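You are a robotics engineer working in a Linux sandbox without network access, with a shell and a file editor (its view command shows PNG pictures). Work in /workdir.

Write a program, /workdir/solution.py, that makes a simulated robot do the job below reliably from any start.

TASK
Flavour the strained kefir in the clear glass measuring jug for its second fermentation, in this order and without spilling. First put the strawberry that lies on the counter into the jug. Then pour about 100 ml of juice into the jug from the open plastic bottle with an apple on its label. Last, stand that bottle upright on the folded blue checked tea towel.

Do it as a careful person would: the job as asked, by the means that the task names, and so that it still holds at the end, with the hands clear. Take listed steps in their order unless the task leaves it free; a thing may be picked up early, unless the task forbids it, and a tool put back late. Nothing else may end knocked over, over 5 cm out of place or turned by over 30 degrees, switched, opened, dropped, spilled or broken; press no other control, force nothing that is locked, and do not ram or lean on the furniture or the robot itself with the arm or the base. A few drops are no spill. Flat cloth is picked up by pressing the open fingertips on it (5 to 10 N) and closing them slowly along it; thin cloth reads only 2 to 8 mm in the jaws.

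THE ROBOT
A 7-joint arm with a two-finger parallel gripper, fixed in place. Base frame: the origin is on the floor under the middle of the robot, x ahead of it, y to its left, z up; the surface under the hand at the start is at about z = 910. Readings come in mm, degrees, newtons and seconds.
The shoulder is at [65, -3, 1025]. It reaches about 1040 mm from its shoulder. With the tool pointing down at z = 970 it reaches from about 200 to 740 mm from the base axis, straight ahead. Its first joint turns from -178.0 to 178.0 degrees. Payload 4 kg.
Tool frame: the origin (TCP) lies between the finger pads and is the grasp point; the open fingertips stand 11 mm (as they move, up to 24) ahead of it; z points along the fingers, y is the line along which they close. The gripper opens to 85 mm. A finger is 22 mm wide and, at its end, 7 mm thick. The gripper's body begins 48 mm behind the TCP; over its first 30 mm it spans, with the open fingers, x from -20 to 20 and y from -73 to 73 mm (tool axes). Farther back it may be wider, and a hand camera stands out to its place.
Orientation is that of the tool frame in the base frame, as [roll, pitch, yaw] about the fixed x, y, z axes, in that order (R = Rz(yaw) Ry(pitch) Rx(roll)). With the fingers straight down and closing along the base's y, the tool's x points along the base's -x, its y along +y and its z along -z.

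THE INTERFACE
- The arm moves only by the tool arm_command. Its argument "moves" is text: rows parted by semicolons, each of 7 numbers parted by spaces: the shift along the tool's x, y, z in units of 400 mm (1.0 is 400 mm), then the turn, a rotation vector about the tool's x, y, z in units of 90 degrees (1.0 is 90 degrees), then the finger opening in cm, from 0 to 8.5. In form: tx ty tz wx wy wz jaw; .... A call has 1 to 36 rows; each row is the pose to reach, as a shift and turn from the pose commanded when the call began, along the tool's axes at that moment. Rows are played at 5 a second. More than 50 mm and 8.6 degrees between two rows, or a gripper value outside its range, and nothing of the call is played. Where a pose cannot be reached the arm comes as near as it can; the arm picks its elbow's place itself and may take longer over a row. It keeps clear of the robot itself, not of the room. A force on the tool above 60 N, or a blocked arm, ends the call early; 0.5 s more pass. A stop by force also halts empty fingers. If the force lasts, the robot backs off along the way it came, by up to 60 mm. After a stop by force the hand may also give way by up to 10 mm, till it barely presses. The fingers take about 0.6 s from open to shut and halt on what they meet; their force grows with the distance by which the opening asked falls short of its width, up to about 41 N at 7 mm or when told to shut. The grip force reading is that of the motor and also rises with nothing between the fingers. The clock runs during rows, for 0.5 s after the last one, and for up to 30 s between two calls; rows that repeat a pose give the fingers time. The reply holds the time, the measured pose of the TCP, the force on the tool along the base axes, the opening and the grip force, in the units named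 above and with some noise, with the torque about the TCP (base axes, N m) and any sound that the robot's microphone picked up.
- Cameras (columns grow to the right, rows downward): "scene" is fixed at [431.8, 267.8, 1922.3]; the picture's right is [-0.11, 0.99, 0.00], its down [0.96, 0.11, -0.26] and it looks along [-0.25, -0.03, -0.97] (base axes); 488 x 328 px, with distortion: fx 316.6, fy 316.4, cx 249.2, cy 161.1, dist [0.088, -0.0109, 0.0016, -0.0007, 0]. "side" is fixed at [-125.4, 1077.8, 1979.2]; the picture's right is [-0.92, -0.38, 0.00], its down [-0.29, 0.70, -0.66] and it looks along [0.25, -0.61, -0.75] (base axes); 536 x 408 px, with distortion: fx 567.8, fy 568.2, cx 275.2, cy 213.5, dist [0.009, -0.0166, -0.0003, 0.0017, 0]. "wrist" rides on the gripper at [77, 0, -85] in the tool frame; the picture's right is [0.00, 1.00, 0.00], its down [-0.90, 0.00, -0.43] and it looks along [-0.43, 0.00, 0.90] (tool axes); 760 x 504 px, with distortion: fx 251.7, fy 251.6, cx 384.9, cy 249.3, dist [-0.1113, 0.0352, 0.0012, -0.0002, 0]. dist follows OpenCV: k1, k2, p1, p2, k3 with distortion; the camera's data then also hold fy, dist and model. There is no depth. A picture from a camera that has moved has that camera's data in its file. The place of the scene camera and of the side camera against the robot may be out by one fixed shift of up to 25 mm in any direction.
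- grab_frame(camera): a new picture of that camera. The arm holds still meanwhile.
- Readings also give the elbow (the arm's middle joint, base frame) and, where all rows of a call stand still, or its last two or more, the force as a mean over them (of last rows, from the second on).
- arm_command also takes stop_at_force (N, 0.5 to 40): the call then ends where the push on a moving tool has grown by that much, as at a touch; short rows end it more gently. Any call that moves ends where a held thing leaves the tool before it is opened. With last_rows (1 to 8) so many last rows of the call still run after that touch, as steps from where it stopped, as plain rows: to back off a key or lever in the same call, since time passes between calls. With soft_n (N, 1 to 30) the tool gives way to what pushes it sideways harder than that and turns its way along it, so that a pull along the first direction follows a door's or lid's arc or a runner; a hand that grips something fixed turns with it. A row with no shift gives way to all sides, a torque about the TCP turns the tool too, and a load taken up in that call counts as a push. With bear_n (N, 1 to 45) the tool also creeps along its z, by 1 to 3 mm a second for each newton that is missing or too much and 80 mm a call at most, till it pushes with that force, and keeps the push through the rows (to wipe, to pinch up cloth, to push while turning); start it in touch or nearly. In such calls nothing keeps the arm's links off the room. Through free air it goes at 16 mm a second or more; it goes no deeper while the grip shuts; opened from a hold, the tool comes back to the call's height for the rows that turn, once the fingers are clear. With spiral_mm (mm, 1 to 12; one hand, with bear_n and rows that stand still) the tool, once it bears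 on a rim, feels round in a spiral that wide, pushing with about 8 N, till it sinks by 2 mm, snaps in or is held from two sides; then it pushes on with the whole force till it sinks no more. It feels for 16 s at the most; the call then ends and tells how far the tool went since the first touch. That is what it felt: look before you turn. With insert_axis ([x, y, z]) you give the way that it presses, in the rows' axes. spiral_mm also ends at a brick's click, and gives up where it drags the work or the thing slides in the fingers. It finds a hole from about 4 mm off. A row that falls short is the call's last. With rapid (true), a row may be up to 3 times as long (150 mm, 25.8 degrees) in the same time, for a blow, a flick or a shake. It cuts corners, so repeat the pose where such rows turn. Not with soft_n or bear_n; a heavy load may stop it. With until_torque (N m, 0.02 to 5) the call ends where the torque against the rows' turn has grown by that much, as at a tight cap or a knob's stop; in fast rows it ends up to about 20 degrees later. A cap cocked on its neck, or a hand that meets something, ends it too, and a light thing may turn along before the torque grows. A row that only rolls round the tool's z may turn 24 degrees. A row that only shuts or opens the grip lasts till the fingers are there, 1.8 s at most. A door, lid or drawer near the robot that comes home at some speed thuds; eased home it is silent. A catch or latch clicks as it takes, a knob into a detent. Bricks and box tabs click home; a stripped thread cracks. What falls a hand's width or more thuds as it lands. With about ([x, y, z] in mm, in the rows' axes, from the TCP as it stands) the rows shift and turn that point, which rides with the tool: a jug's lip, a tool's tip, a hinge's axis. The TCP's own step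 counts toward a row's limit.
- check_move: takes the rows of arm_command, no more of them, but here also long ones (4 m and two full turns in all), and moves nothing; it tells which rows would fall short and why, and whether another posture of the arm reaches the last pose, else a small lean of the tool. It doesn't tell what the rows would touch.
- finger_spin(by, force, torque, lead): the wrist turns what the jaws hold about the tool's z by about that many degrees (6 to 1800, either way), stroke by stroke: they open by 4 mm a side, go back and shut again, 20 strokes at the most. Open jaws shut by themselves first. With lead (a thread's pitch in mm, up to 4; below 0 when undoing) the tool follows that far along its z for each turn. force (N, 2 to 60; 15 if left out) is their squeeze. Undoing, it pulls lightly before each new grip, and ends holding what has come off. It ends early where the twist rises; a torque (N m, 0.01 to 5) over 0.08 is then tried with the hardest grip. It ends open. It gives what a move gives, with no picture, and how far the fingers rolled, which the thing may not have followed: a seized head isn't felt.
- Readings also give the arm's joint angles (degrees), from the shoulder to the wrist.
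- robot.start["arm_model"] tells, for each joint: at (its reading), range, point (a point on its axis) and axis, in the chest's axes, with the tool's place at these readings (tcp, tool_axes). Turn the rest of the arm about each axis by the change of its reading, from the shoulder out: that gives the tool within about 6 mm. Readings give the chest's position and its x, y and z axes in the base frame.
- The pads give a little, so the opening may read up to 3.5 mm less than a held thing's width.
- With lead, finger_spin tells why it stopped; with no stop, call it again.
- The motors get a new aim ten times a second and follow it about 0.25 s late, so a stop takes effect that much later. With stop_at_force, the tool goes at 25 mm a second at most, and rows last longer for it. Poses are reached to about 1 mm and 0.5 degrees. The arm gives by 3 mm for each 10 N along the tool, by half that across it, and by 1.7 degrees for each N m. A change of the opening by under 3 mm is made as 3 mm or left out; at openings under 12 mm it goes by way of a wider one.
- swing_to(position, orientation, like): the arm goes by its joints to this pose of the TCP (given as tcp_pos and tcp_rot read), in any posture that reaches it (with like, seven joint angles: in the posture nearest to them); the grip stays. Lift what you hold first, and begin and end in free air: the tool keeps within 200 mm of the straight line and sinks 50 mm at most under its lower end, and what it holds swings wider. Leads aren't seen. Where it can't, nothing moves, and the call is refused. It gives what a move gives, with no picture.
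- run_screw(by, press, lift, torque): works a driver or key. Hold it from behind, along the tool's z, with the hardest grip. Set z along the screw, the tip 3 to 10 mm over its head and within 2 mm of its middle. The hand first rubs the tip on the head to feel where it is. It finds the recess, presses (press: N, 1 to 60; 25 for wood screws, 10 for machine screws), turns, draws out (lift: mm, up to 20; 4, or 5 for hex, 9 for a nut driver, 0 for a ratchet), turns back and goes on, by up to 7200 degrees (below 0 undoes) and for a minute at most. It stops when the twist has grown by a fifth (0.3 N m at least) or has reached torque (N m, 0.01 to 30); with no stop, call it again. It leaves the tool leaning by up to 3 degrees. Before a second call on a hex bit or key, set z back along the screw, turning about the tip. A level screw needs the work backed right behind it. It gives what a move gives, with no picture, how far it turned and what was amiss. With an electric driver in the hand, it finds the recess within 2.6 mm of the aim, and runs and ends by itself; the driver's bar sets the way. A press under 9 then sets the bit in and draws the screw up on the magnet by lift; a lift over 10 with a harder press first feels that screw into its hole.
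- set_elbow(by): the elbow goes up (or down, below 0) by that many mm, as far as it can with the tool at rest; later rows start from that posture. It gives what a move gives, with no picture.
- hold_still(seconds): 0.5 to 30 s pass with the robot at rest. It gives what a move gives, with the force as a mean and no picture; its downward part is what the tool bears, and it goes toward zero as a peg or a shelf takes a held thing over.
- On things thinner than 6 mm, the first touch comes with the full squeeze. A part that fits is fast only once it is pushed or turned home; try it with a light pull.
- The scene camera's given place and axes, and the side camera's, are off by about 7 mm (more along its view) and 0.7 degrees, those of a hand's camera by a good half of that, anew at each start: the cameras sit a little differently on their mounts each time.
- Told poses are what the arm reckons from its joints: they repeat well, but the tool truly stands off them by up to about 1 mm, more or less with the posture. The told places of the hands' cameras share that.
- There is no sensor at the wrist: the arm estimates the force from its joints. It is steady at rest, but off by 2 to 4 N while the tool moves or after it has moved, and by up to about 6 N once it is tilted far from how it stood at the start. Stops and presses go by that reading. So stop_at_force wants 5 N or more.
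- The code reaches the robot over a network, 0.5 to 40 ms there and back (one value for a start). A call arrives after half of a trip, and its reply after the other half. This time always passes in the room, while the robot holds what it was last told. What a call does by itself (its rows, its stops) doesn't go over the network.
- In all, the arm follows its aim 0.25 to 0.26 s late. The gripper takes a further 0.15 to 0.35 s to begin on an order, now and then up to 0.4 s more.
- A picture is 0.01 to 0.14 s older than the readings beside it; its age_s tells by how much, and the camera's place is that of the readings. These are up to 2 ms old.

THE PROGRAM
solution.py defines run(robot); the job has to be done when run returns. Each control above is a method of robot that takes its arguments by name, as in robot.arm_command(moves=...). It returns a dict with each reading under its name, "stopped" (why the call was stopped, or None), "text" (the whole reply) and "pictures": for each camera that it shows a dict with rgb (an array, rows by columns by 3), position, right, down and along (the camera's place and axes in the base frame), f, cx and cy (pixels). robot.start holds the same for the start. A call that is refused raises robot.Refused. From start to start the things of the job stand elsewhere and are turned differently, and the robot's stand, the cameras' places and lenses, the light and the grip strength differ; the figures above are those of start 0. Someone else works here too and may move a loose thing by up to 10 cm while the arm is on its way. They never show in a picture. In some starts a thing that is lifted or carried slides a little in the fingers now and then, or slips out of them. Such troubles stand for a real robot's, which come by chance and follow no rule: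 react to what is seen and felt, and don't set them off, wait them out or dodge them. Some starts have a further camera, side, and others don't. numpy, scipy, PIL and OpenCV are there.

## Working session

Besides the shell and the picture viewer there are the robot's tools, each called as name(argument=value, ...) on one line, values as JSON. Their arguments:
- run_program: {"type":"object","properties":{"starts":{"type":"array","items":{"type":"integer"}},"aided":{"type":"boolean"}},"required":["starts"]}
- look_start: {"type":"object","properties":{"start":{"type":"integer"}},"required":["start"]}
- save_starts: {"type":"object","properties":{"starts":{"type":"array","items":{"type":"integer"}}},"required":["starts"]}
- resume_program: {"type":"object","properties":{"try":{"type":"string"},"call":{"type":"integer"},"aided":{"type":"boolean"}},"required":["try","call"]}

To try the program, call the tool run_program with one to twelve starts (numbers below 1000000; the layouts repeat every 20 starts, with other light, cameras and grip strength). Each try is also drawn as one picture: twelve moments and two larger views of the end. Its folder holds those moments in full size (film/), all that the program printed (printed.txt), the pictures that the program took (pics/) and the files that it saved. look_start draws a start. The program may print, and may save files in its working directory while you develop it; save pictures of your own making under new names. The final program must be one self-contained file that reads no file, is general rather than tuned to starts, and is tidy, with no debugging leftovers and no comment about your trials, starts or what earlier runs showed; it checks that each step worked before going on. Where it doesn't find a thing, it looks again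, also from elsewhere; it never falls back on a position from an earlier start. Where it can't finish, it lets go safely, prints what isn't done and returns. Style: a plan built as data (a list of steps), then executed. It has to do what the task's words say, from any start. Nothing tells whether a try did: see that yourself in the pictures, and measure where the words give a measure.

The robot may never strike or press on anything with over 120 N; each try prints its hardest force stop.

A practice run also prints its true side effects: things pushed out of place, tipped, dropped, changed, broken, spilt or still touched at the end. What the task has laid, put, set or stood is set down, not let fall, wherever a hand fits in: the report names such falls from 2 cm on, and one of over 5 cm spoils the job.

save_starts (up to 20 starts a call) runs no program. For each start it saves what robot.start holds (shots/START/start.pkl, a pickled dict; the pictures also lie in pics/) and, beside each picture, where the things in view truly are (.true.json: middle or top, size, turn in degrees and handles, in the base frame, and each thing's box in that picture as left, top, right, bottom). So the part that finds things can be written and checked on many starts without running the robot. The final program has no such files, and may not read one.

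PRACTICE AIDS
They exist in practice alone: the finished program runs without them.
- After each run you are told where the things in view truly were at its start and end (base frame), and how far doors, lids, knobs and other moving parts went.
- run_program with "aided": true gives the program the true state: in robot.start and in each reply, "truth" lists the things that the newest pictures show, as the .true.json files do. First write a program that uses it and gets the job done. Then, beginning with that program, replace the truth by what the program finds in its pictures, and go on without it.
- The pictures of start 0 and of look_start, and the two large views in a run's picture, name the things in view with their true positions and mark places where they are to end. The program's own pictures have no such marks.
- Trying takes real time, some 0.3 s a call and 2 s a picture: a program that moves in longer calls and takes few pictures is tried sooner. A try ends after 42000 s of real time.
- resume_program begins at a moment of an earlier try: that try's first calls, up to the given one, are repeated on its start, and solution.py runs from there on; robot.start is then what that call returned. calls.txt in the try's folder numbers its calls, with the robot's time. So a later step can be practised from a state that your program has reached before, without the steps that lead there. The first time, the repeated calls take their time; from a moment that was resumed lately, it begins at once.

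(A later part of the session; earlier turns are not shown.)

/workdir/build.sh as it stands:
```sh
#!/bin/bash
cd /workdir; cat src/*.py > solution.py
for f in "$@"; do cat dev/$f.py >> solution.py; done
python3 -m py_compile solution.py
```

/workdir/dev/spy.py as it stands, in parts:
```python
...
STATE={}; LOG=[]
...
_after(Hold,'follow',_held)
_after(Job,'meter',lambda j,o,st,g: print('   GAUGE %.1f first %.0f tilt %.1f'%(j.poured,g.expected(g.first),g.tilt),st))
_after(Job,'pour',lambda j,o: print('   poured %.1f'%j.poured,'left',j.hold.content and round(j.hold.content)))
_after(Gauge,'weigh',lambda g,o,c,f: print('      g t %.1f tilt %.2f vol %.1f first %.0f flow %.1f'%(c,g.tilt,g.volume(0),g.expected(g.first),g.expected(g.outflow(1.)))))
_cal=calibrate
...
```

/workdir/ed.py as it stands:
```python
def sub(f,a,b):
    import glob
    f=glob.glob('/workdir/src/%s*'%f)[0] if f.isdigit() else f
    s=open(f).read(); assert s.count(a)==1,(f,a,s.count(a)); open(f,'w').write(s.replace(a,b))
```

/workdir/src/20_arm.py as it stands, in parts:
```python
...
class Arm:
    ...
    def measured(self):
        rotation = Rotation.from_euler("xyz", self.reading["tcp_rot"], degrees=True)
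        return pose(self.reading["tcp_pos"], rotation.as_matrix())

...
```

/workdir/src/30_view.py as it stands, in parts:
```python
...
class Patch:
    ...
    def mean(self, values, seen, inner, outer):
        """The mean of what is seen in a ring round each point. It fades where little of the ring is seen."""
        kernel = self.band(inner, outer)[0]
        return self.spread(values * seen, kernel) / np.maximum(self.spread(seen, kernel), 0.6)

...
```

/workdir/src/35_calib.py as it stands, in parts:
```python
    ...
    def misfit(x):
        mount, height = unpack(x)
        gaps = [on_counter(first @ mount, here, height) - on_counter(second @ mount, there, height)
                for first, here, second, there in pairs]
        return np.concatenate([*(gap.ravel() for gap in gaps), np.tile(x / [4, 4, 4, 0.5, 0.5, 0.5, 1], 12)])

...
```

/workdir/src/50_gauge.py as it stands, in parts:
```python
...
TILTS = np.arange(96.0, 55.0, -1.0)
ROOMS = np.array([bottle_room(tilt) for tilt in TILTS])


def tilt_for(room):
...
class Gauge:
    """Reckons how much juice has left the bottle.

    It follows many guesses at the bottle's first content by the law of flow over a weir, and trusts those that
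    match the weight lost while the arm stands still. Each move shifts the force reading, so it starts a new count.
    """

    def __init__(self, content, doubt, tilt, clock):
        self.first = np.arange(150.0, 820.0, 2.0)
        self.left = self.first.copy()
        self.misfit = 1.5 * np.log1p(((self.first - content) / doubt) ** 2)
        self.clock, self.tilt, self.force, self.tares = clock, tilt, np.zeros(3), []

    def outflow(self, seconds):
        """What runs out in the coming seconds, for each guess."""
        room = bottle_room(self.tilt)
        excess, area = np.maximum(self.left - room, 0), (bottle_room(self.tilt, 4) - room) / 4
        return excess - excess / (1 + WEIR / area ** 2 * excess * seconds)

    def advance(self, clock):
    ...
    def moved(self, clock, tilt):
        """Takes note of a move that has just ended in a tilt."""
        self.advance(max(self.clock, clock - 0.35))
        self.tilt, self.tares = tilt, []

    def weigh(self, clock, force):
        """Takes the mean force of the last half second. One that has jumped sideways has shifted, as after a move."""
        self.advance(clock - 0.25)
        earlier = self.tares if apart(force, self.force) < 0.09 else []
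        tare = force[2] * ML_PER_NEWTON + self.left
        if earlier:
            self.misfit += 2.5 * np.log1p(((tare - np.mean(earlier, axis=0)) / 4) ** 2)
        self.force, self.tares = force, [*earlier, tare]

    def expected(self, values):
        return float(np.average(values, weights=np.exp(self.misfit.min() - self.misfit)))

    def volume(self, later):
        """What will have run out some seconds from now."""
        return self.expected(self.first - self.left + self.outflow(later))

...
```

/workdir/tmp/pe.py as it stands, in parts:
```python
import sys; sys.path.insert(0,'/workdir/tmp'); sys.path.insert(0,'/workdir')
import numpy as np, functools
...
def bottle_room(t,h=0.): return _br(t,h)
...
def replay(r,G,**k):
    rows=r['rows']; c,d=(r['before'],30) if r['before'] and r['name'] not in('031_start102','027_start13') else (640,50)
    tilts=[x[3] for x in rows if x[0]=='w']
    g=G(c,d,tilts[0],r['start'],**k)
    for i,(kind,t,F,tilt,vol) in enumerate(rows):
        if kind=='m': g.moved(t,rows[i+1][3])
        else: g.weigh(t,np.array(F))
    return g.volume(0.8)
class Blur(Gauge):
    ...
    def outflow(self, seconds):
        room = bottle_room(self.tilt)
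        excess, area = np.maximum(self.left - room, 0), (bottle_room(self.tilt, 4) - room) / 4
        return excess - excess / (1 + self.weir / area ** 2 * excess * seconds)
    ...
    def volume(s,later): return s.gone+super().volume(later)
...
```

```bash
cd /workdir && cp -r src src_bak4 && python3 - <<'EOF'
from ed import sub
sub('50','''ROOMS = np.array([bottle_room(tilt) for tilt in TILTS])
''','''ROOMS = np.array([bottle_room(tilt) for tilt in TILTS])
CONTENTS = np.arange(150.0, 820.0, 2.0)
''')
sub('50','''    It follows many guesses at the bottle's first content by the law of flow over a weir, and trusts those that
    match the weight lost while the arm stands still. Each move shifts the force reading, so it starts a new count.
    """

    def __init__(self, content, doubt, tilt, clock):
        self.first = np.arange(150.0, 820.0, 2.0)
        self.left = self.first.copy()
        self.misfit = 1.5 * np.log1p(((self.first - content) / doubt) ** 2)
''','''    It follows many guesses at the bottle's content by the law of flow over a weir, and trusts those that match the
    weight lost while the arm stands still. A move shifts the force reading and misses its tilt by a little, so after
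    each one the count starts anew, from blurred guesses.
    """

    def __init__(self, content, doubt, tilt, clock):
        self.counted, self.left = 0.0, CONTENTS
        self.trust = (1 + ((CONTENTS - content) / doubt) ** 2) ** -1.5
''')
sub('50','''        self.tilt, self.tares = tilt, []
''','''        self.counted = self.volume(0)
        self.trust = (1 + ((CONTENTS[:, None] - self.left) / 10) ** 2) ** -2.5 @ (self.trust / self.trust.sum())
        self.left, self.tilt, self.tares = CONTENTS, tilt, []
''')
sub('50','''            self.misfit += 2.5 * np.log1p(((tare - np.mean(earlier, axis=0)) / 4) ** 2)
''','''            self.trust = self.trust / self.trust.sum() * (1 + ((tare - np.mean(earlier, axis=0)) / 4) ** 2) ** -2.5
''')
sub('50','''weights=np.exp(self.misfit.min() - self.misfit)))''','''weights=self.trust))''')
sub('50','''        return self.expected(self.first - self.left + self.outflow(later))''','''        return self.counted + self.expected(CONTENTS - self.left + self.outflow(later))''')
sub('dev/spy.py',"""print('   GAUGE %.1f first %.0f tilt %.1f'%(j.poured,g.expected(g.first),g.tilt),st)""","""print('   GAUGE %.1f first %.0f tilt %.1f'%(j.poured,g.expected(g.left)+g.volume(0),g.tilt),st)""")
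sub('dev/spy.py',"""print('      g t %.1f tilt %.2f vol %.1f first %.0f flow %.1f'%(c,g.tilt,g.volume(0),g.expected(g.first),g.expected(g.outflow(1.))))""","""print('      g t %.1f tilt %.2f vol %.1f first %.0f flow %.1f'%(c,g.tilt,g.volume(0),g.expected(g.left)+g.volume(0),g.expected(g.outflow(1.))),'meas %.2f'%np.degrees(np.arccos((STATE['job'].arm.measured()@STATE['job'].hold.pose)[2,2])))""")
EOF
sed -n '/^class Gauge/,$p' src/50*; cat > tmp/pf.py <<'EOF'
import sys; sys.path.insert(0,'/workdir/tmp')
import pe; from pe import *
for r in runs: print(r['name'][:3],r['name'][9:],round(replay(r,Gauge)),end='; ')
EOF
python3 tmp/pf.py; cat src/55*
```

```text
class Gauge:
    """Reckons how much juice has left the bottle.

    It follows many guesses at the bottle's content by the law of flow over a weir, and trusts those that match the
    weight lost while the arm stands still. A move shifts the force reading and misses its tilt by a little, so after
    each one the count starts anew, from blurred guesses.
    """

    def __init__(self, content, doubt, tilt, clock):
        self.counted, self.left = 0.0, CONTENTS
        self.trust = (1 + ((CONTENTS - content) / doubt) ** 2) ** -1.5
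        self.clock, self.tilt, self.force, self.tares = clock, tilt, np.zeros(3), []

    def outflow(self, seconds):
        """What runs out in the coming seconds, for each guess."""
        room = bottle_room(self.tilt)
        excess, area = np.maximum(self.left - room, 0), (bottle_room(self.tilt, 4) - room) / 4
        return excess - excess / (1 + WEIR / area ** 2 * excess * seconds)

    def advance(self, clock):
        self.left, self.clock = self.left - self.outflow(clock - self.clock), clock

    def moved(self, clock, tilt):
        """Takes note of a move that has just ended in a tilt."""
        self.advance(max(self.clock, clock - 0.35))
        self.counted = self.volume(0)
        self.trust = (1 + ((CONTENTS[:, None] - self.left) / 10) ** 2) ** -2.5 @ (self.trust / self.trust.sum())
        self.left, self.tilt, self.tares = CONTENTS, tilt, []

    def weigh(self, clock, force):
        """Takes the mean force of the last half second. One that has jumped sideways has shifted, as after a move."""
        self.advance(clock - 0.25)
        earlier = self.tares if apart(force, self.force) < 0.09 else []
        tare = force[2] * ML_PER_NEWTON + self.left
        if earlier:
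            self.trust = self.trust / self.trust.sum() * (1 + ((tare - np.mean(earlier, axis=0)) / 4) ** 2) ** -2.5
        self.force, self.tares = force, [*earlier, tare]

    def expected(self, values):
        return float(np.average(values, weights=self.trust))

    def volume(self, later):
        """What will have run out some seconds from now."""
        return self.counted + self.expected(CONTENTS - self.left + self.outflow(later))

    def sluggish(self):
        return len(self.tares) > 2 and self.expected(self.outflow(1.0)) < 3.0
021 16 116; 021 2 108; 022 2 108; 023 11 97; 023 12 108; 023 3 98; 023 4 102; 023 5 99; 023 6 101; 023 7 97; 026 10 111; 026 12 108; 026 14 103; 026 15 97; 026 17 98; 026 18 108; 026 19 99; 026 29 96; 027 13 96; 027 20 98; 027 21 102; 027 28 82; 027 47 99; 027 58 104; 027 65 109; 028 13 98; 028 31 106; 028 33 92; 028 36 108; 028 37 97; 028 56 103; 029 26 110; 029 27 99; 030 22 104; 030 35 98; 030 41 98; 030 76 93; 031 100 97; 031 101 102; 031 102 109; 031 103 103; 031 104 101; 031 105 104; 031 106 102; 031 107 102; 031 108 84; 031 109 103; 032 102 101; 032 109 96; 032 21 92; 033 102 117; 033 104 79; 033 109 94; 

# ---------------------------------------------------------------- choosing the moves

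Option = namedtuple("Option", "cost joints poses")
Stance = namedtuple("Stance", "azimuth side")

CAMERA = pose((77, 0, -85)) @ turn("y", -25.5) @ turn("z", 90)


def looking_at(target, distance, azimuth, dip):
    """The tool's pose that shows the target a little above the picture's middle, clear of the fingers."""
    sight = turn("z", azimuth) @ turn("y", dip) @ [1, 0, 0, 0]
    facing = aimed((0, 0, 0), azimuth, dip - 17)
    return shifted(facing, target - distance * sight[:3] - (facing @ CAMERA)[:3, 3])


def side_ways(azimuth):
    """Ways from a side grip back and up to free air, as shifts, each with its cost."""
    for back, rise in ((95, 20), (65, 85), (30, 135)):
        way = rise * UP - back * heading(azimuth)
        yield rise / 20, [way / 2, way, way + max(20, 110 - rise) * UP]


def cheapest(options, purpose):
    """The key and the value of the cheapest of the options that exist."""
    options = [(key, option) for key, option in options.items() if option]
    if not options:
        raise NoWay(f"there is no way to {purpose}")
    return min(options, key=lambda item: item[1].cost)


class Scene:
    """What is known of the things, and the moves that suit it."""

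    def __init__(self, arm):
        self.arm, self.model = arm, arm.model
        self.rig = Rig()
        self.things = {}
        self.hold = None

    def outward(self, place):
        return bearing(place - self.model.base)

    def in_hand(self):
        """The hand, and the bottle if it is held, as balls in the tool frame."""
        balls = hand_balls(self.arm.jaw)
        return balls if self.hold is None else np.vstack([balls, moved_balls(self.hold.pose, bottle_balls())])

    def obstacles(self, *but, floor=0.0):
        """The robot's mast, the counter and the tall things on it as cylinders, but for those named."""
        cylinders = [MAST] if "counter" in but else [MAST, (0, 0, 5000, self.rig.counter + floor)]
        for name, outline in (("jug", JUG_OUTLINE), ("bottle", BOTTLE_OUTLINE)):
            if name in self.things and name not in but:
                x, y, z = self.things[name].place
                cylinders += [(x, y, radius, z + height) for radius, height in outline]
        return cylinders

    def option(self, poses, cost, cylinders, wrist_up=False, joints=None, room=25.0):
        """Rates a row of tool poses by the joints' margins and the gaps to the obstacles, or gives None."""
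        in_hand = self.in_hand()
        if min(gap_to(moved_balls(p, in_hand), cylinders) for p in poses) < 2:
            return None
        first = self.model.posture(poses[0], wrist_up) if joints is None else joints
        track = None if first is None else self.model.follow(poses, first)
        if track is None:
            return None
        gap, margin = self.arm.gap(track, in_hand, cylinders), self.model.margin(track)
        if gap < 2 or margin < 3:
            return None
        effort = np.abs(track[0] - self.arm.joints).max() / 30
        return Option(cost + effort + 2 * shortfall(gap, room) + 2 * shortfall(margin, 18), track[0], poses)

    def viewpoint(self, name, target, distance, dip, aside):
        """A pose near the wanted one from which nothing tall hides a thing."""
        cylinders, screens, options = self.obstacles(), self.obstacles(name, "jug", "counter"), {}
        for off, flatter, further in itertools.product((0, -25, 25, -50, 50, -80, 80), (0, 15), (0, 60, 120)):
            tool = looking_at(target, distance + further, self.outward(target) + aside + off, dip - flatter)
            sight = np.column_stack([np.linspace((tool @ CAMERA)[:3, 3], target, 15), np.zeros(15)])
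            cost = abs(off) / 3 + flatter + further / 5 + shortfall(gap_to(sight, screens), 25)
            options[off, flatter, further] = self.option([tool], cost, cylinders, room=60)
        return cheapest(options, f"look at the {name}")[1]

    # ---- with the strawberry

    def berry_grasp(self):
        """From a hover down onto the strawberry, the fingers across its widest part where there is room."""
        berry = self.things["strawberry"]
        middle, yaw = berry.place + BERRY_MIDDLE * UP, berry.yaw
        cylinders, balls, options = self.obstacles("counter"), hand_balls(BERRY_GRIP), {}
        for twist, lean, roll in itertools.product((0, -20, 20, -40, 40), (0, 12, -12, 24, -24, 36), (0, -8, 8)):
            for flip in (0, 180):
                grasp = aimed(middle, yaw + twist + flip, 90 - lean) @ turn("x", roll) @ pose((0, 0, -12))
                grasp = shifted(grasp, shortfall(lowest(grasp, balls), self.rig.counter + 5) * UP)
                near = grasp @ pose((0, 0, -50))
                cost = 0.6 * abs(twist) + 0.4 * abs(lean) + abs(roll)
                options[twist, flip, lean, roll] = self.option([shifted(near, 50 * UP), near, grasp], cost, cylinders)
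        return cheapest(options, "reach the strawberry")[1]

    def berry_release(self):
        """From a hover with the jug in sight down into it, as deep as the knuckles allow."""
        rim, cylinders, options = self.things["jug"].place + JUG_HEIGHT * UP, self.obstacles("jug"), {}
        for yaw, lean in itertools.product(range(0, 360, 20), (0, 8, 16, 24, -8, -16)):
            poses = [aimed(rim, yaw, 90 - lean) @ pose((x, 0, z)) for x, z in ((-25, -100), (-15, -45), (0, 27))]
            options[yaw, lean] = self.option(poses, abs(lean), cylinders)
        return cheapest(options, "reach into the jug")[1]

    # ---- with the bottle

    def bottle_grasp(self):
        """From above the bottle down to its side, the fingers on two flat faces and the palm clear of it."""
        bottle, cylinders, options = self.things["bottle"], self.obstacles("bottle"), {}
        for face, skew, pitch in itertools.product(range(0, 360, 90), (0, -10, 10), (10, 18, 26)):
            azimuth = bottle.yaw + face + skew
            ahead, top = heading(azimuth), bottle.place + BOTTLE_HEIGHT * UP
            grasp = aimed(bottle.place + GRIP_HEIGHT * UP + 0.6 * (8 - pitch) * ahead, azimuth, pitch)
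            hovers = {0: [aimed(top + 40 * UP - 30 * ahead, azimuth, 35)],
                      1: [aimed(top + 70 * UP - 80 * ahead, azimuth, pitch)], 25: []}
            for (cost, way), (extra, hover) in itertools.product(side_ways(azimuth), hovers.items()):
                poses = [*hover, *(shifted(grasp, shift) for shift in way[::-1]), grasp]
                option = self.option([*poses, shifted(grasp, CARRY_HEIGHT * UP)],
                                     cost + extra + (pitch - 10) / 2 + 3 * abs(skew), cylinders, wrist_up=True)
                options[azimuth, pitch, cost, extra] = option and option._replace(poses=poses)
        return cheapest(options, "reach the bottle")[1]

    def tool_for(self, bottle):
        return bottle @ np.linalg.inv(self.hold.pose)

    def standing(self, place, azimuth):
        """The tool's pose that has the bottle upright with its foot at a place."""
        return self.tool_for(pose(place) @ turn("z", azimuth))

    def carrying(self, place, azimuth):
        """The tool's pose that has the bottle upright over a place, high enough to pass the jug."""
        return self.standing((place[0], place[1], self.rig.counter + CARRY_HEIGHT), azimuth)

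    def way_to(self, goal):
        """Tool poses that right the bottle, carry it round the robot and end in the goal."""
        ends = []
        for tool in (self.arm.aim, goal):
            foot = tool @ self.hold.pose
            middle = carry(foot, GRIP_HEIGHT * UP)
            azimuth = self.outward(middle)
            ends.append((apart(middle, self.model.base), azimuth, wrap(bearing(foot[:3, 0]) - azimuth)))
        return [*(self.carrying(self.model.base + radius * heading(azimuth), azimuth + aside)
                  for radius, azimuth, aside in np.linspace(*ends, 7)), goal]

    def carry_option(self, poses, cost, cylinders):
        """Rates carrying the bottle to the first of the poses and on through the others."""
        return self.option([*self.way_to(poses[0]), *poses[1:]], cost, cylinders, joints=self.arm.joints, room=12)

    def peeking(self, target, stance, wider=0.0):
        """The bottle tipped just short of a target, so that the camera sees past it, and higher than the jug."""
        tool = self.tool_for(turn("z", stance.azimuth) @ turn("y", 12) @ turn("x", -stance.side * SAFE_TILT))
        camera = tool @ CAMERA
        sight = camera[:3, :3] @ unit([-0.85 * stance.side, -wider, 1])
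        height = camera[2, 3] - lowest(tool, self.in_hand()) + self.rig.counter + JUG_HEIGHT + 22
        return shifted(tool, target + (height - target[2]) / sight[2] * sight - camera[:3, 3])

    def pouring(self, stance, tilt):
        """The bottle tilted with its lip over the jug, as low as jug and counter allow."""
        jug, (azimuth, side) = self.things["jug"].place, stance
        lip = pose(jug - heading(azimuth + 90 * side) * (15 + 2 * shortfall(tilt, 55)))
        tool = self.tool_for(lip @ turn("z", azimuth) @ turn("x", -side * tilt)
                             @ pose((0, -side * MOUTH_RADIUS, -BOTTLE_HEIGHT)))
        x, y, z, size = moved_balls(tool, self.in_hand()).T
        lift, reach = self.rig.counter + 58 + size - z, size + 10
        for radius, height in JUG_OUTLINE:
            outside = np.maximum(np.hypot(x - jug[0], y - jug[1]) - radius, 0)
            above = np.where(outside < reach, np.sqrt(np.maximum(reach ** 2 - outside ** 2, 0)), 3 * (reach - outside))
            lift = np.maximum(lift, jug[2] + height + above - z)
        return shifted(tool, lift.max() * UP)

    def pouring_stance(self, last_tilt):
        """The hand's azimuth and the side to tip to."""
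        jug, cylinders, options = self.things["jug"].place, self.obstacles(), {}
        for aside, side in itertools.product((-75, -60, -45, -30, -15, 15, 30, 45, 60, 75), (-1, 1)):
            stance = Stance(self.outward(jug) + aside, side)
            poses = [self.peeking(jug + KEFIR_HEIGHT * UP, stance),
                     *(self.pouring(stance, tilt) for tilt in np.linspace(SAFE_TILT, last_tilt + 3, 5))]
            options[stance] = self.carry_option(poses, abs(aside) / 15, cylinders)
        return cheapest(options, "pour")[0]

    def peeking_stance(self, target, azimuth, wider):
        """A stance near an azimuth from which to peek at a target."""
        stances = [Stance(azimuth + off, side) for off in range(-140, 141, 20) for side in (-1, 1)]
        return cheapest({stance: self.carry_option([self.peeking(target, stance, wider)],
                                                   abs(stance.azimuth - azimuth) / 4, self.obstacles())
                         for stance in stances}, "look past the bottle")[0]

    def setting_down(self, place):
        """The hand's azimuth for standing the bottle at a place, and the way out from there."""
        cylinders, options, ways = self.obstacles(floor=-20), {}, {}
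        for aside in range(-100, 101, 10):
            azimuth = self.outward(place) + aside
            down = self.standing(place, azimuth)
            for cost, way in side_ways(azimuth):
                poses = [self.carrying(place, azimuth), down, *(shifted(down, shift) for shift in way)]
                options[azimuth, cost] = self.carry_option(poses, cost + abs(aside) / 15, cylinders)
                ways[azimuth, cost] = way
        key = cheapest(options, "set the bottle down")[0]
        return key[0], ways[key]
```

View /workdir/runs/027_start47/film.png

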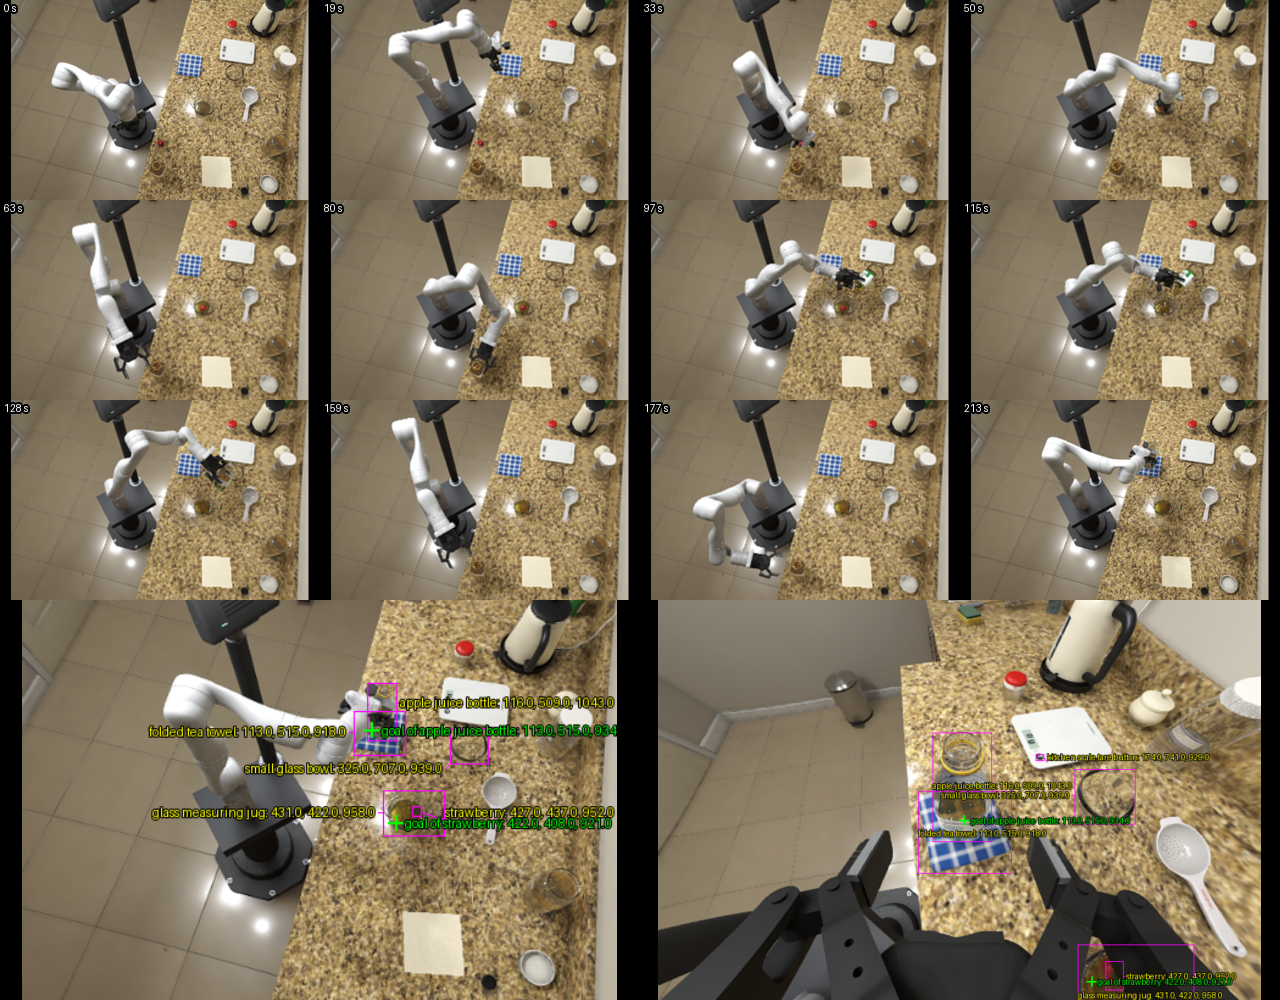

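```bash
cd /workdir && ./build.sh spy
```

```text
(no output)
```

run_program(starts=[108,104,28,11], aided=true)

```text
start 108: the program ran to its end; ended at 153 s after 95 calls; force stops 0; side effects: none; picture: runs/034_start108/film.png
truly, at the start (base frame, mm): strawberry middle [542.0, -451.0, 925.0], turned 67.0 degrees; glass measuring jug middle [519.0, -142.0, 958.0], turned 72.0 degrees; apple juice bottle middle [448.0, -430.0, 1026.0], turned -77.0 degrees; folded tea towel middle [404.0, 314.0, 918.0], turned -128.0 degrees
truly, at the end (base frame, mm): strawberry middle [492.0, -143.0, 959.0], turned 132.0 degrees; glass measuring jug middle [519.0, -142.0, 958.0], turned 72.0 degrees; apple juice bottle middle [406.0, 312.0, 1043.0], turned 5.0 degrees; folded tea towel middle [404.0, 314.0, 918.0], turned -128.0 degrees; kitchen scale tare button middle [597.0, 351.0, 929.0], slid to -0.0 (shut 0.0, open 2.0); small glass bowl middle [680.0, 220.0, 939.0], turned -90.0 degrees; kitchen scale middle [680.0, 410.0, 919.0], turned -87.0 degrees
truly, parts that move: kitchen scale tare button slides from 0 (shut) to 2 (open) mm: -0 at the start, -0 to -0 on the way, -0 at the end; dial turns from 0 (shut) to 355 (open) degrees: 0 at the start, 0 to 0 on the way, 0 at the end; top left unit drawer slides from 0 (shut) to 475 (open) mm: 0 at the start, 0 to 0 on the way, 0 at the end; kettle switch turns from 0 (shut) to 14 (open) degrees: 0 at the start, 0 to 0 on the way, 0 at the end; second left unit drawer slides from 0 (shut) to 475 (open) mm: 0 at the start, 0 to 0 on the way, 0 at the end

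start 104: the program ran to its end; ended at 160 s after 104 calls; force stops 0; side effects: none; picture: runs/034_start104/film.png
truly, at the start (base frame, mm): strawberry middle [541.0, -33.0, 925.0], turned -160.0 degrees; glass measuring jug middle [515.0, 359.0, 958.0], turned 80.0 degrees; apple juice bottle middle [610.0, 106.0, 1026.0], turned -57.0 degrees; folded tea towel middle [227.0, 393.0, 918.0], turned -35.0 degrees
truly, at the end (base frame, mm): strawberry middle [482.0, 344.0, 961.0], turned -73.0 degrees; glass measuring jug middle [515.0, 359.0, 958.0], turned 80.0 degrees; apple juice bottle middle [224.0, 394.0, 1043.0], turned 24.0 degrees; folded tea towel middle [227.0, 393.0, 918.0], turned -35.0 degrees
truly, parts that move: right middle cupboard door turns from 0 (shut) to 108 (open) degrees: 0 at the start, 0 to 0 on the way, 0 at the end; kitchen scale tare button slides from 0 (shut) to 2 (open) mm: -0 at the start, -0 to -0 on the way, -0 at the end

start 28: the program ran to its end; ended at 168 s after 112 calls; force stops 0; side effects: none; picture: runs/034_start28/film.png
truly, at the start (base frame, mm): strawberry middle [542.0, -451.0, 925.0], turned 67.0 degrees; glass measuring jug middle [519.0, -142.0, 958.0], turned 72.0 degrees; apple juice bottle middle [448.0, -430.0, 1026.0], turned -77.0 degrees; folded tea towel middle [404.0, 314.0, 918.0], turned -128.0 degrees
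truly, at the end (base frame, mm): strawberry middle [489.0, -142.0, 953.0], turned -175.0 degrees; glass measuring jug middle [519.0, -142.0, 958.0], turned 72.0 degrees; apple juice bottle middle [409.0, 316.0, 1043.0], turned -2.0 degrees; folded tea towel middle [404.0, 314.0, 918.0], turned -128.0 degrees; kitchen scale tare button middle [597.0, 350.0, 929.0], slid to -0.0 (shut 0.0, open 2.0); small glass bowl middle [680.0, 220.0, 939.0], turned -90.0 degrees; kitchen scale middle [680.0, 410.0, 919.0], turned -87.0 degrees
truly, parts that move: kitchen scale tare button slides from 0 (shut) to 2 (open) mm: -0 at the start, -0 to -0 on the way, -0 at the end; dial turns from 0 (shut) to 355 (open) degrees: 0 at the start, 0 to 0 on the way, 0 at the end; top left unit drawer slides from 0 (shut) to 475 (open) mm: 0 at the start, 0 to 0 on the way, 0 at the end; kettle switch turns from 0 (shut) to 14 (open) degrees: 0 at the start, 0 to 0 on the way, 0 at the end; second left unit drawer slides from 0 (shut) to 475 (open) mm: 0 at the start, 0 to 0 on the way, 0 at the end

start 11: the program ran to its end; ended at 158 s after 101 calls; force stops 0; side effects: none; picture: runs/034_start11/film.png
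truly, at the start (base frame, mm): strawberry middle [599.0, -288.0, 925.0], turned -27.0 degrees; glass measuring jug middle [574.0, -76.0, 958.0], turned -83.0 degrees; apple juice bottle middle [506.0, -325.0, 1026.0], turned 169.0 degrees; folded tea towel middle [454.0, 331.0, 918.0], turned -89.0 degrees
truly, at the end (base frame, mm): strawberry middle [549.0, -74.0, 959.0], turned 12.0 degrees; glass measuring jug middle [574.0, -76.0, 958.0], turned -83.0 degrees; apple juice bottle middle [455.0, 336.0, 1043.0], turned -103.0 degrees; folded tea towel middle [454.0, 331.0, 918.0], turned -89.0 degrees; small glass bowl middle [730.0, 320.0, 939.0], turned -90.0 degrees; kitchen scale tare button middle [647.0, 450.0, 929.0], slid to -0.0 (shut 0.0, open 2.0)
truly, parts that move: kitchen scale tare button slides from 0 (shut) to 2 (open) mm: -0 at the start, -0 to -0 on the way, -0 at the end; dial turns from 0 (shut) to 355 (open) degrees: 0 at the start, 0 to 0 on the way, 0 at the end
```

```bash
cd /workdir; python3 tmp/pd.py '034*'; grep -h "^      g t" runs/034_start28/printed.txt | awk '{print $5,$7,$9,$11,$13}' | tr '\n' '|'; echo; grep -h "HOLD\|Trying\|Done\|TRUTH\|GAUGE" runs/034_start28/printed.txt; for s in 108 104 11; do grep -h "^      g t" runs/034_start$s/printed.txt | awk '{print $5,$13}' | uniq -w4 | tr '\n' '|'; echo; done
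```

```text
034 104 G 102 first 541 L 546 453 93  |76.4: -2 -2 |78.0: 0 -2 |79.4: 3 1 |80.8: 7 5 5 3 |82.2: 8 5 6 4 4 |82.9: 5 3 5
034 108 G  99 first 519 L 504 417 87  |77.9: -1 2 |79.3: 2 0 |80.8: 2 2 |82.2: 7 8 4 4 5 |83.6: 13 7 5 6 5
034  11 G 101 first 685 L None 568 None  |68.2: -6 0 |72.0: -32* 0 -1 |74.5: 0 3 |76.5: 11 8 5 3 3 |78.0: 8 9 5 5 3 |78.7:
034  28 G 102 first 631 L None 514 None  |68.2: 3 0 |72.0: -2 0 |74.5: -2 0 |76.5: 3 0 |78.0: 6 8 5 5 6 |79.4: 7 13 7 2 4 1 2 -3 -1 0 3 2 3 1 0 |80.1:
68.18 0.3 636 0.2 68.11|68.18 0.2 636 0.1 68.11|68.18 0.2 635 0.0 68.11|71.96 0.9 635 0.4 71.94|71.96 0.3 627 0.0 71.94|71.96 0.2 626 0.0 71.94|74.55 1.2 626 0.7 74.58|74.55 0.6 615 0.1 74.58|74.55 0.4 612 0.0 74.58|76.47 2.9 612 1.7 76.24|76.47 5.3 622 1.7 76.24|76.47 4.6 614 1.0 76.24|78.01 12.8 614 5.1 77.88|78.01 20.0 627 4.8 77.88|78.01 27.8 633 4.3 77.88|78.01 34.0 636 3.6 77.88|78.01 39.1 638 3.1 77.88|78.01 44.1 640 2.7 77.88|79.44 59.6 640 8.3 79.61|79.44 67.0 638 6.2 79.62|79.44 75.4 642 5.2 79.61|79.44 84.4 647 4.6 79.61|79.44 89.0 648 3.8 79.62|79.44 93.0 648 3.1 79.62|79.44 94.5 646 2.6 79.62|79.44 95.8 644 2.2 79.62|79.44 96.6 643 1.9 79.62|79.44 97.5 641 1.6 79.62|79.44 98.1 640 1.4 79.62|79.44 98.1 638 1.3 79.62|79.44 97.6 636 1.1 79.62|79.44 97.1 635 1.0 79.62|79.44 96.6 633 0.9 79.62|79.44 95.7 631 0.8 79.62|80.07 99.6 631 2.7 79.94|
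   TRUTH strawberry [502.0, -144.0, 946.0] -> [498.0, -145.0, 946.0] 155.0 45
   HOLD [-85.7, -0.2, 17.0] level None None err [4.6, 0.6, -0.8] tilt 0 0
   HOLD [-86.2, -0.2, 17.1] level None None err [4.0, -0.1, -1.1] tilt 0 0
   HOLD [-86.2, -0.2, 17.1] level None None err [3.2, 0.5, -0.7] tilt 46 46
   TRUTH strawberry [497.0, -142.0, 953.0] -> [494.0, -142.0, 948.0] 171.0 56
   TRUTH strawberry [494.0, -142.0, 948.0] -> [490.0, -141.0, 947.0] -177.0 73
   GAUGE 101.8 first 631 tilt 80.1 Stance(azimuth=10.767894889823875, side=1)
   HOLD [-91.1, -0.2, 18.0] level 114.5 514 err [3.7, 0.9, -0.1] tilt 0 0
   HOLD [-94.1, -0.2, 18.5] level 114.5 514 err [3.7, -0.3, -1.2] tilt 46 46
   HOLD [-94.1, -0.2, 18.5] level 113.2 508 err [3.7, 0.8, -1.1] tilt 0 1
   HOLD [-95.0, -0.2, 18.7] level 114.2 513 err [3.4, 0.4, -0.9] tilt 0 1
Done: the strawberry and about 102 ml of juice are in the jug, and the bottle stands on the towel.
77.92 77.72|79.35 79.27|80.76 80.61|82.16 82.21|83.57 83.64|
76.44 76.43|77.98 77.98|79.41 79.41|80.82 80.84|82.22 82.13|82.89 82.62|
68.18 68.22|71.96 71.98|74.55 74.33|76.47 76.47|78.01 78.12|78.65 78.43|
```

View /workdir/runs/034_start28/film.png

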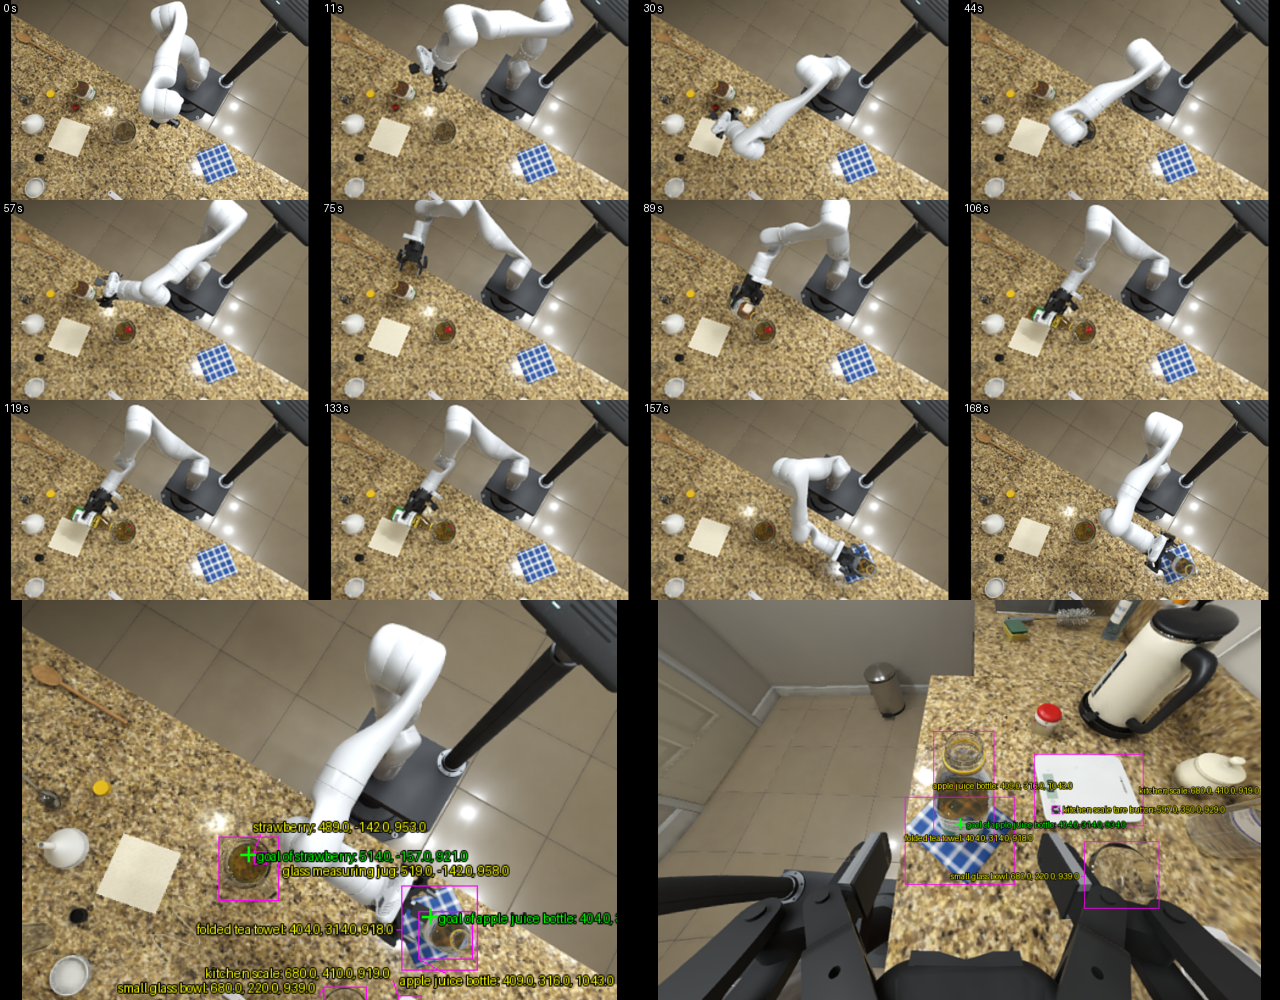

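```bash
cd /workdir && cat src/20* src/30*
```

```text
# ---------------------------------------------------------------- the arm

# Ways to lift the hand on a journey: how far the shoulder leans back, and how far the elbow opens.
LIFTS = ((0, 0), (12, 0), (25, 0), (40, 0), (0, 15), (0, 30), (0, 50), (-10, 30), (-10, 60))


class Kinematics:
    """The arm's joints, from the model that the robot gives at the start."""

    def __init__(self, start):
        model = start["arm_model"]
        chest = pose(start["chest position"], np.transpose(start["chest axes"]))
        self.rest = np.array(model["at"], float)
        self.low, self.high = np.array(model["range"], float).T
        self.points = carry(chest, model["point"])
        self.axes = unit(np.array(model["axis"]) @ chest[:3, :3].T)
        self.tool = chest @ pose(model["tcp"], Rotation.from_matrix(np.transpose(model["tool_axes"])).as_matrix())
        self.base = self.points[0] * [1, 1, 0]

    def forward(self, joints):
        """The tool's pose, and each joint's place and axis."""
        rotation, shift, points, axes = np.eye(3), np.zeros(3), [], []
        for point, axis, angle in zip(self.points, self.axes, np.radians(joints - self.rest)):
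            points.append(rotation @ point + shift)
            axes.append(rotation @ axis)
            rotation = rotation @ cv2.Rodrigues(axis * angle)[0]
            shift = points[-1] - rotation @ point
        return pose(shift, rotation) @ self.tool, np.array(points), np.array(axes)

    def inverse(self, goal, joints):
        """Joint angles near the given ones that reach a pose, whatever their limits, or None."""
        joints, ease = np.array(joints, float), np.array([1, 1, 0.3, 1, 1, 1, 1])
        for _ in range(30):
            tool, points, axes = self.forward(joints)
            spin = cv2.Rodrigues(goal[:3, :3] @ tool[:3, :3].T)[0].ravel()
            error = np.concatenate([goal[:3, 3] - tool[:3, 3], 300 * spin])
            size = np.linalg.norm(error)
            if size < 0.5:
                return joints
            jacobian = np.vstack([np.cross(axes, tool[:3, 3] - points).T, 300 * axes.T]) * ease
            change = jacobian.T @ np.linalg.solve(jacobian @ jacobian.T + 100 * np.eye(6), error * min(1, 200 / size))
            joints += np.degrees(change * ease)
        return None

    def margin(self, joints):
        """How far the joints stay from their limits, and the elbow from being straight."""
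        joints = np.atleast_2d(joints)
        return float(min((joints - self.low).min(), (self.high - joints).min(), (joints[:, 3].min() - 12) / 2))

    def posture(self, goal, wrist_up=False):
        """Joint angles for a pose with the elbow up and the wrist bent down or up, or None."""
        wrist = goal[:3, 3] - 310 * goal[:3, 2] - self.base
        seed = np.array([bearing(wrist), 25, 0, 100 if wrist_up else 75, 0, 0, 0], float)
        forearm = self.forward(seed)[0]
        first, bend, last = Rotation.from_matrix(forearm[:3, :3].T @ goal[:3, :3]).as_euler("ZYZ", degrees=True)
        seed[4:] = (180 - first, bend, 180 - last)
        joints = self.inverse(goal, seed)
        if joints is None:
            return None
        if (joints[5] < 0) != wrist_up:
            joints[4:] = (joints[4] + 180, -joints[5], joints[6] + 180)
        return self.inverse(goal, wrap(joints))

    def follow(self, poses, joints):
        """The joint angles along a row of poses, or None where one is out of reach."""
        track = []
        for goal in poses:
            joints = self.inverse(goal, joints)
            if joints is None or self.margin(joints) < 0:
                return None
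            track.append(joints)
        return np.array(track)

    def balls(self, joints, in_hand):
        """The arm from the elbow on, with the balls that ride on the tool."""
        tool, points, _ = self.forward(joints)
        forearm = np.linspace(points[3], points[5], 7)
        return np.vstack([np.column_stack([forearm, np.full(7, 54.0)]), moved_balls(tool, in_hand)])


class Arm:
    """Moves the robot and keeps its newest readings."""

    def __init__(self, robot):
        self.robot = robot
        self.model = Kinematics(robot.start)
        self.reading = robot.start
        self.aim = self.measured()
        self.jaw = OPEN

    def measured(self):
        rotation = Rotation.from_euler("xyz", self.reading["tcp_rot"], degrees=True)
        return pose(self.reading["tcp_pos"], rotation.as_matrix())

    @property
    def joints(self):
        return np.array(self.reading["joint angles"], float)

    def rows(self, poses, jaws):
        lines = []
        for goal, jaw in zip(poses, jaws):
            step = np.linalg.inv(self.aim) @ goal
            spin = Rotation.from_matrix(step[:3, :3]).as_rotvec(degrees=True)
            lines.append(" ".join(f"{v:.5f}" for v in (*step[:3, 3] / 400, *spin / 90, jaw / 10)))
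        return "; ".join(lines)

    def play(self, poses, **options):
        """Goes through the poses. Returns whether the last one was reached."""
        for first in range(0, len(poses), 36):
            part = poses[first:first + 36]
            self.reading = self.robot.arm_command(moves=self.rows(part, [self.jaw] * len(part)), **options)
            if self.reading["stopped"] or "out of reach" in self.reading["text"]:
                self.aim = self.measured()
                return False
            self.aim = part[-1]
        return True

    def move(self, *waypoints, step=40.0, angle=7.0, **options):
        """Goes straight from waypoint to waypoint. Returns whether the last one was reached."""
        return self.play(through(self.aim, waypoints, step, angle), **options)

    def must_move(self, *waypoints, **options):
        if not self.move(*waypoints, **options):
            raise Setback(f"the arm did not get through ({self.reading['stopped'] or 'out of reach'})")

    def set_jaw(self, *openings):
        self.reading = self.robot.arm_command(moves=self.rows([self.aim] * len(openings), openings))
        self.jaw = openings[-1]

    def wait(self, seconds):
        self.reading = self.robot.hold_still(seconds=seconds)

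    def swing(self, joints):
        """Goes to the joint angles in stretches so short that the way is the straight one in joint space.

        Returns False where the robot finds no way. It backs off from anything that it meets.
        """
        stops = np.linspace(self.joints, joints, 1 + int(np.ceil(np.abs(joints - self.joints).max() / 50)))
        for before, like in zip(stops, stops[1:]):
            goal = self.model.forward(like)[0]
            angles = Rotation.from_matrix(goal[:3, :3]).as_euler("xyz", degrees=True)
            try:
                self.reading = self.robot.swing_to(position=goal[:3, 3].tolist(), orientation=angles.tolist(),
                                                   like=like.tolist())
            except self.robot.Refused:
                poses = through(self.aim, [self.model.forward(q)[0] for q in np.linspace(before, like, 13)[1:]])
                if before[5] * like[5] < 100 or not self.reaches(poses):
                    return False
                self.must_move(*poses)
            force = np.array(self.reading["wrist_force"])
            if self.reading["stopped"] or np.linalg.norm(force) > 15:
                self.aim = self.measured()
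                self.move(shifted(self.aim, 40 * unit(force + 3 * UP) + 30 * UP), step=10)
                raise Setback("the hand has met something on its way")
            self.aim = goal
        return True

    def reaches(self, poses):
        rows = self.rows(poses[:36], [self.jaw] * 36)
        return len(poses) <= 36 and "fall short" not in self.robot.check_move(moves=rows)["text"]

    def gap(self, track, in_hand, cylinders):
        """The least gap to the cylinders along a row of joint angles."""
        return min(gap_to(self.model.balls(joints, in_hand), cylinders) for joints in track)

    def routes(self, goal, cylinders):
        """Ways in joint space to the goal that keep clear: direct, or with the hand lifted by shoulder and elbow."""
        start, in_hand = self.joints, hand_balls(self.jaw)
        at_ends = self.gap([start, goal], in_hand, cylinders) - 6
        lifts = [np.array([0, -shoulder, 0, -elbow, 0, 0, 0]) for shoulder, elbow in LIFTS]
        for wanted in (35, 15) if at_ends > -6 else ():
            for first, last in sorted(itertools.product(lifts, repeat=2), key=lambda pair: np.abs(pair).sum()):
                stops = [start, start + first, goal + last, goal]
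                track = (joints for a, b in zip(stops, stops[1:])
                         for joints in np.linspace(a, b, 2 + int(np.abs(a - b).max() / 3)))
                gaps = (self.gap([joints], in_hand, cylinders) for joints in track)
                if self.model.margin(stops[1:3]) > 0 and all(gap >= min(wanted, at_ends) for gap in gaps):
                    yield [b for a, b in zip(stops, stops[1:]) if np.abs(a - b).max() > 0.2]

    def travel(self, goal, *obstacles):
        """Takes the hand to the goal's joint angles, clear of the first set of obstacles that leaves a way."""
        for _ in range(3):
            before = self.joints
            for route in (route for cylinders in obstacles for route in self.routes(goal, cylinders)):
                if all(self.swing(joints) for joints in route):
                    return
                if np.abs(self.joints - before).max() > 1:
                    break
        raise Setback("no free way for the arm")


# ---------------------------------------------------------------- pictures

class Rig:
    """What the survey tells of the set-up: the camera's seat on the hand, the counter's height and its hue."""

    def __init__(self):
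        self.mount, self.counter, self.hue = np.eye(4), NOMINAL_COUNTER, np.zeros(2)


class View:
    """One picture of the hand's camera. Balls (in the base frame) mark what hides part of it."""

    def __init__(self, picture, rig, balls):
        self.rig = rig
        axes = Rotation.from_matrix(np.transpose([picture["right"], picture["down"], picture["along"]]))
        self.told = pose(picture["position"], axes.as_matrix())
        self.lens = np.array([[picture["f"], 0, picture["cx"]], [0, picture.get("fy", picture["f"]), picture["cy"]],
                              [0, 0, 1.0]])
        self.distortion = np.array(picture.get("dist", np.zeros(5)), float)
        logs = np.log(cv2.GaussianBlur(np.asarray(picture["rgb"], np.float32), (0, 0), 0.6) + 6)
        self.light, self.ratios = logs.mean(axis=2), logs[..., :2] - logs[..., 1:]
        self.free = self.clear_of(balls)

    @property
    def frame(self):
        return self.told @ self.rig.mount

    @property
    def place(self):
        return self.frame[:3, 3]

    @property
    def red(self):
        """Red over green, as against the counter."""
        return self.ratios[..., 0] - float(self.rig.hue[0])

    @property
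    def yellow(self):
        """Green over blue, as against the counter."""
        return self.ratios[..., 1] - float(self.rig.hue[1])

    @property
    def warm(self):
        """Red over blue, as against the counter."""
        return self.red + self.yellow

    def clear_of(self, balls):
        """Which pixels look past the balls."""
        height, width = self.light.shape
        pixels = np.stack(np.meshgrid(np.arange(2, width, 4), np.arange(2, height, 4)), -1)
        offsets = balls[:, :3] - self.place
        sine = (balls[:, 3] + 3) / np.linalg.norm(offsets, axis=1)
        ahead = (sine < 1) & (offsets @ self.frame[:3, 2] > 20)
        cosine = self.rays(pixels) @ unit(offsets[ahead]).T
        free = (cosine < np.sqrt(1 - sine[ahead] ** 2)).all(axis=1).reshape(pixels.shape[:2])
        return cv2.resize(free.astype(np.uint8), (width, height), interpolation=cv2.INTER_NEAREST)

    def without(self, balls):
        """This view with what lies behind the balls left out."""
        view = copy.copy(self)
        view.free = self.free & self.clear_of(balls)
        return view

    def project(self, points):
        local = carry(np.linalg.inv(self.frame), points)
        depth = np.maximum(local[..., 2], 1e-3)
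        x, y = np.clip(local[..., 0] / depth, -2.5, 2.5), np.clip(local[..., 1] / depth, -2.5, 2.5)
        k1, k2, p1, p2, k3 = self.distortion
        r2 = x * x + y * y
        bend = np.maximum(1 + r2 * (k1 + r2 * (k2 + r2 * k3)), 0.6)
        u = x * bend + 2 * p1 * x * y + p2 * (r2 + 2 * x * x)
        v = y * bend + p1 * (r2 + 2 * y * y) + 2 * p2 * x * y
        return np.stack([u, v], -1) * self.lens.diagonal()[:2] + self.lens[:2, 2]

    def straightened(self, pixels):
        """The pixels' rays in the camera's own axes."""
        flat = cv2.undistortPointsIter(np.asarray(pixels, float).reshape(-1, 1, 2), self.lens, self.distortion,
                                       None, None, (cv2.TERM_CRITERIA_COUNT, 20, 0)).reshape(-1, 2)
        return unit(np.column_stack([flat, np.ones(len(flat))]))

    def rays(self, pixels):
        return self.straightened(pixels) @ self.frame[:3, :3].T

    def sample(self, image, points):
        """An image's values at the points (rows by columns by 3), and which of them are in sight."""
        pixels = self.project(points).astype(np.float32)
        seen = cv2.remap(self.free, pixels, None, cv2.INTER_NEAREST) > 0
        return cv2.remap(image, pixels, None, cv2.INTER_LINEAR, borderMode=cv2.BORDER_REPLICATE), seen


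class Patch:
    """A square of the counter as a grid: columns along x, rows along y."""

    def __init__(self, middle, half, step, counter):
        steps = np.arange(-half, half + step / 2, step)
        x, y = np.meshgrid(middle[0] + steps, middle[1] + steps)
        self.points, self.step = np.stack([x, y, np.full_like(x, counter)], -1), step
        self.wanted = np.ones(x.shape, bool)

    def at(self, row, column):
        return self.points[0, 0] + self.step * np.array([column, row, 0])

    def within(self, middle, radius):
        return np.linalg.norm(self.points[..., :2] - middle[:2], axis=2) < radius

    def lifted(self, view, image, height):
        """An image as it would lie at a height over the patch, and where that is in sight."""
        return view.sample(image, self.points + height * UP)

    def band(self, inner, outer):
        """A ring-shaped kernel that sums to one, and the direction of each of its cells from the middle."""
        steps = np.arange(-np.ceil(outer / self.step), np.ceil(outer / self.step) + 1) * self.step
        offsets = steps[None, :] + 1j * steps[:, None]
        radius = np.abs(offsets)
        weights = np.clip(np.minimum(radius - inner if inner else np.inf, outer - radius) / self.step + 0.5, 0, 1)
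        return weights / weights.sum(), np.angle(offsets)

    @staticmethod
    def spread(image, kernel):
        return cv2.filter2D(image.astype(np.float32), -1, kernel, borderType=cv2.BORDER_CONSTANT)

    def mean(self, values, seen, inner, outer):
        """The mean of what is seen in a ring round each point. It fades where little of the ring is seen."""
        kernel = self.band(inner, outer)[0]
        return self.spread(values * seen, kernel) / np.maximum(self.spread(seen, kernel), 0.6)

    def roundness(self, view, height, inner, outer, order):
        """How well the edges at a height follow a ring round each point: bright outside (order 1) or any (order 2)."""
        light, seen = self.lifted(view, view.light, height)
        slope = cv2.Sobel(light, -1, 1, 0) + 1j * cv2.Sobel(light, -1, 0, 1)
        seen = cv2.erode(seen.astype(np.uint8), np.ones((3, 3)))
        edges = seen * (slope / np.hypot(np.abs(slope), 0.25 * self.step)) ** order
        kernel, angle = self.band(inner, outer)
        total = (self.spread(edges.real, kernel * np.cos(order * angle))
                 + self.spread(edges.imag, kernel * np.sin(order * angle)))
        return total / np.sqrt(np.maximum(self.spread(seen, kernel), 0.4))

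    def peak(self, scores):
        """The place of the best score, and that score."""
        place, score = summit(scores)
        return self.at(*place), score


def summit(image):
    """The row and column of an image's highest point, finer than its pixels, and its height."""
    peak = np.unravel_index(np.argmax(image), image.shape)
    place = np.array(peak, float)
    for axis, line in enumerate((image[:, peak[1]], image[peak[0]])):
        if 0 < peak[axis] < len(line) - 1:
            before, top, after = line[peak[axis] - 1:peak[axis] + 2]
            place[axis] += (after - before) / (2 * (2 * top - before - after) + 1e-9)
    return place, float(image[peak])


def ramp(values, low, high):
    return np.clip((values - low) / (high - low), 0, 1)
```

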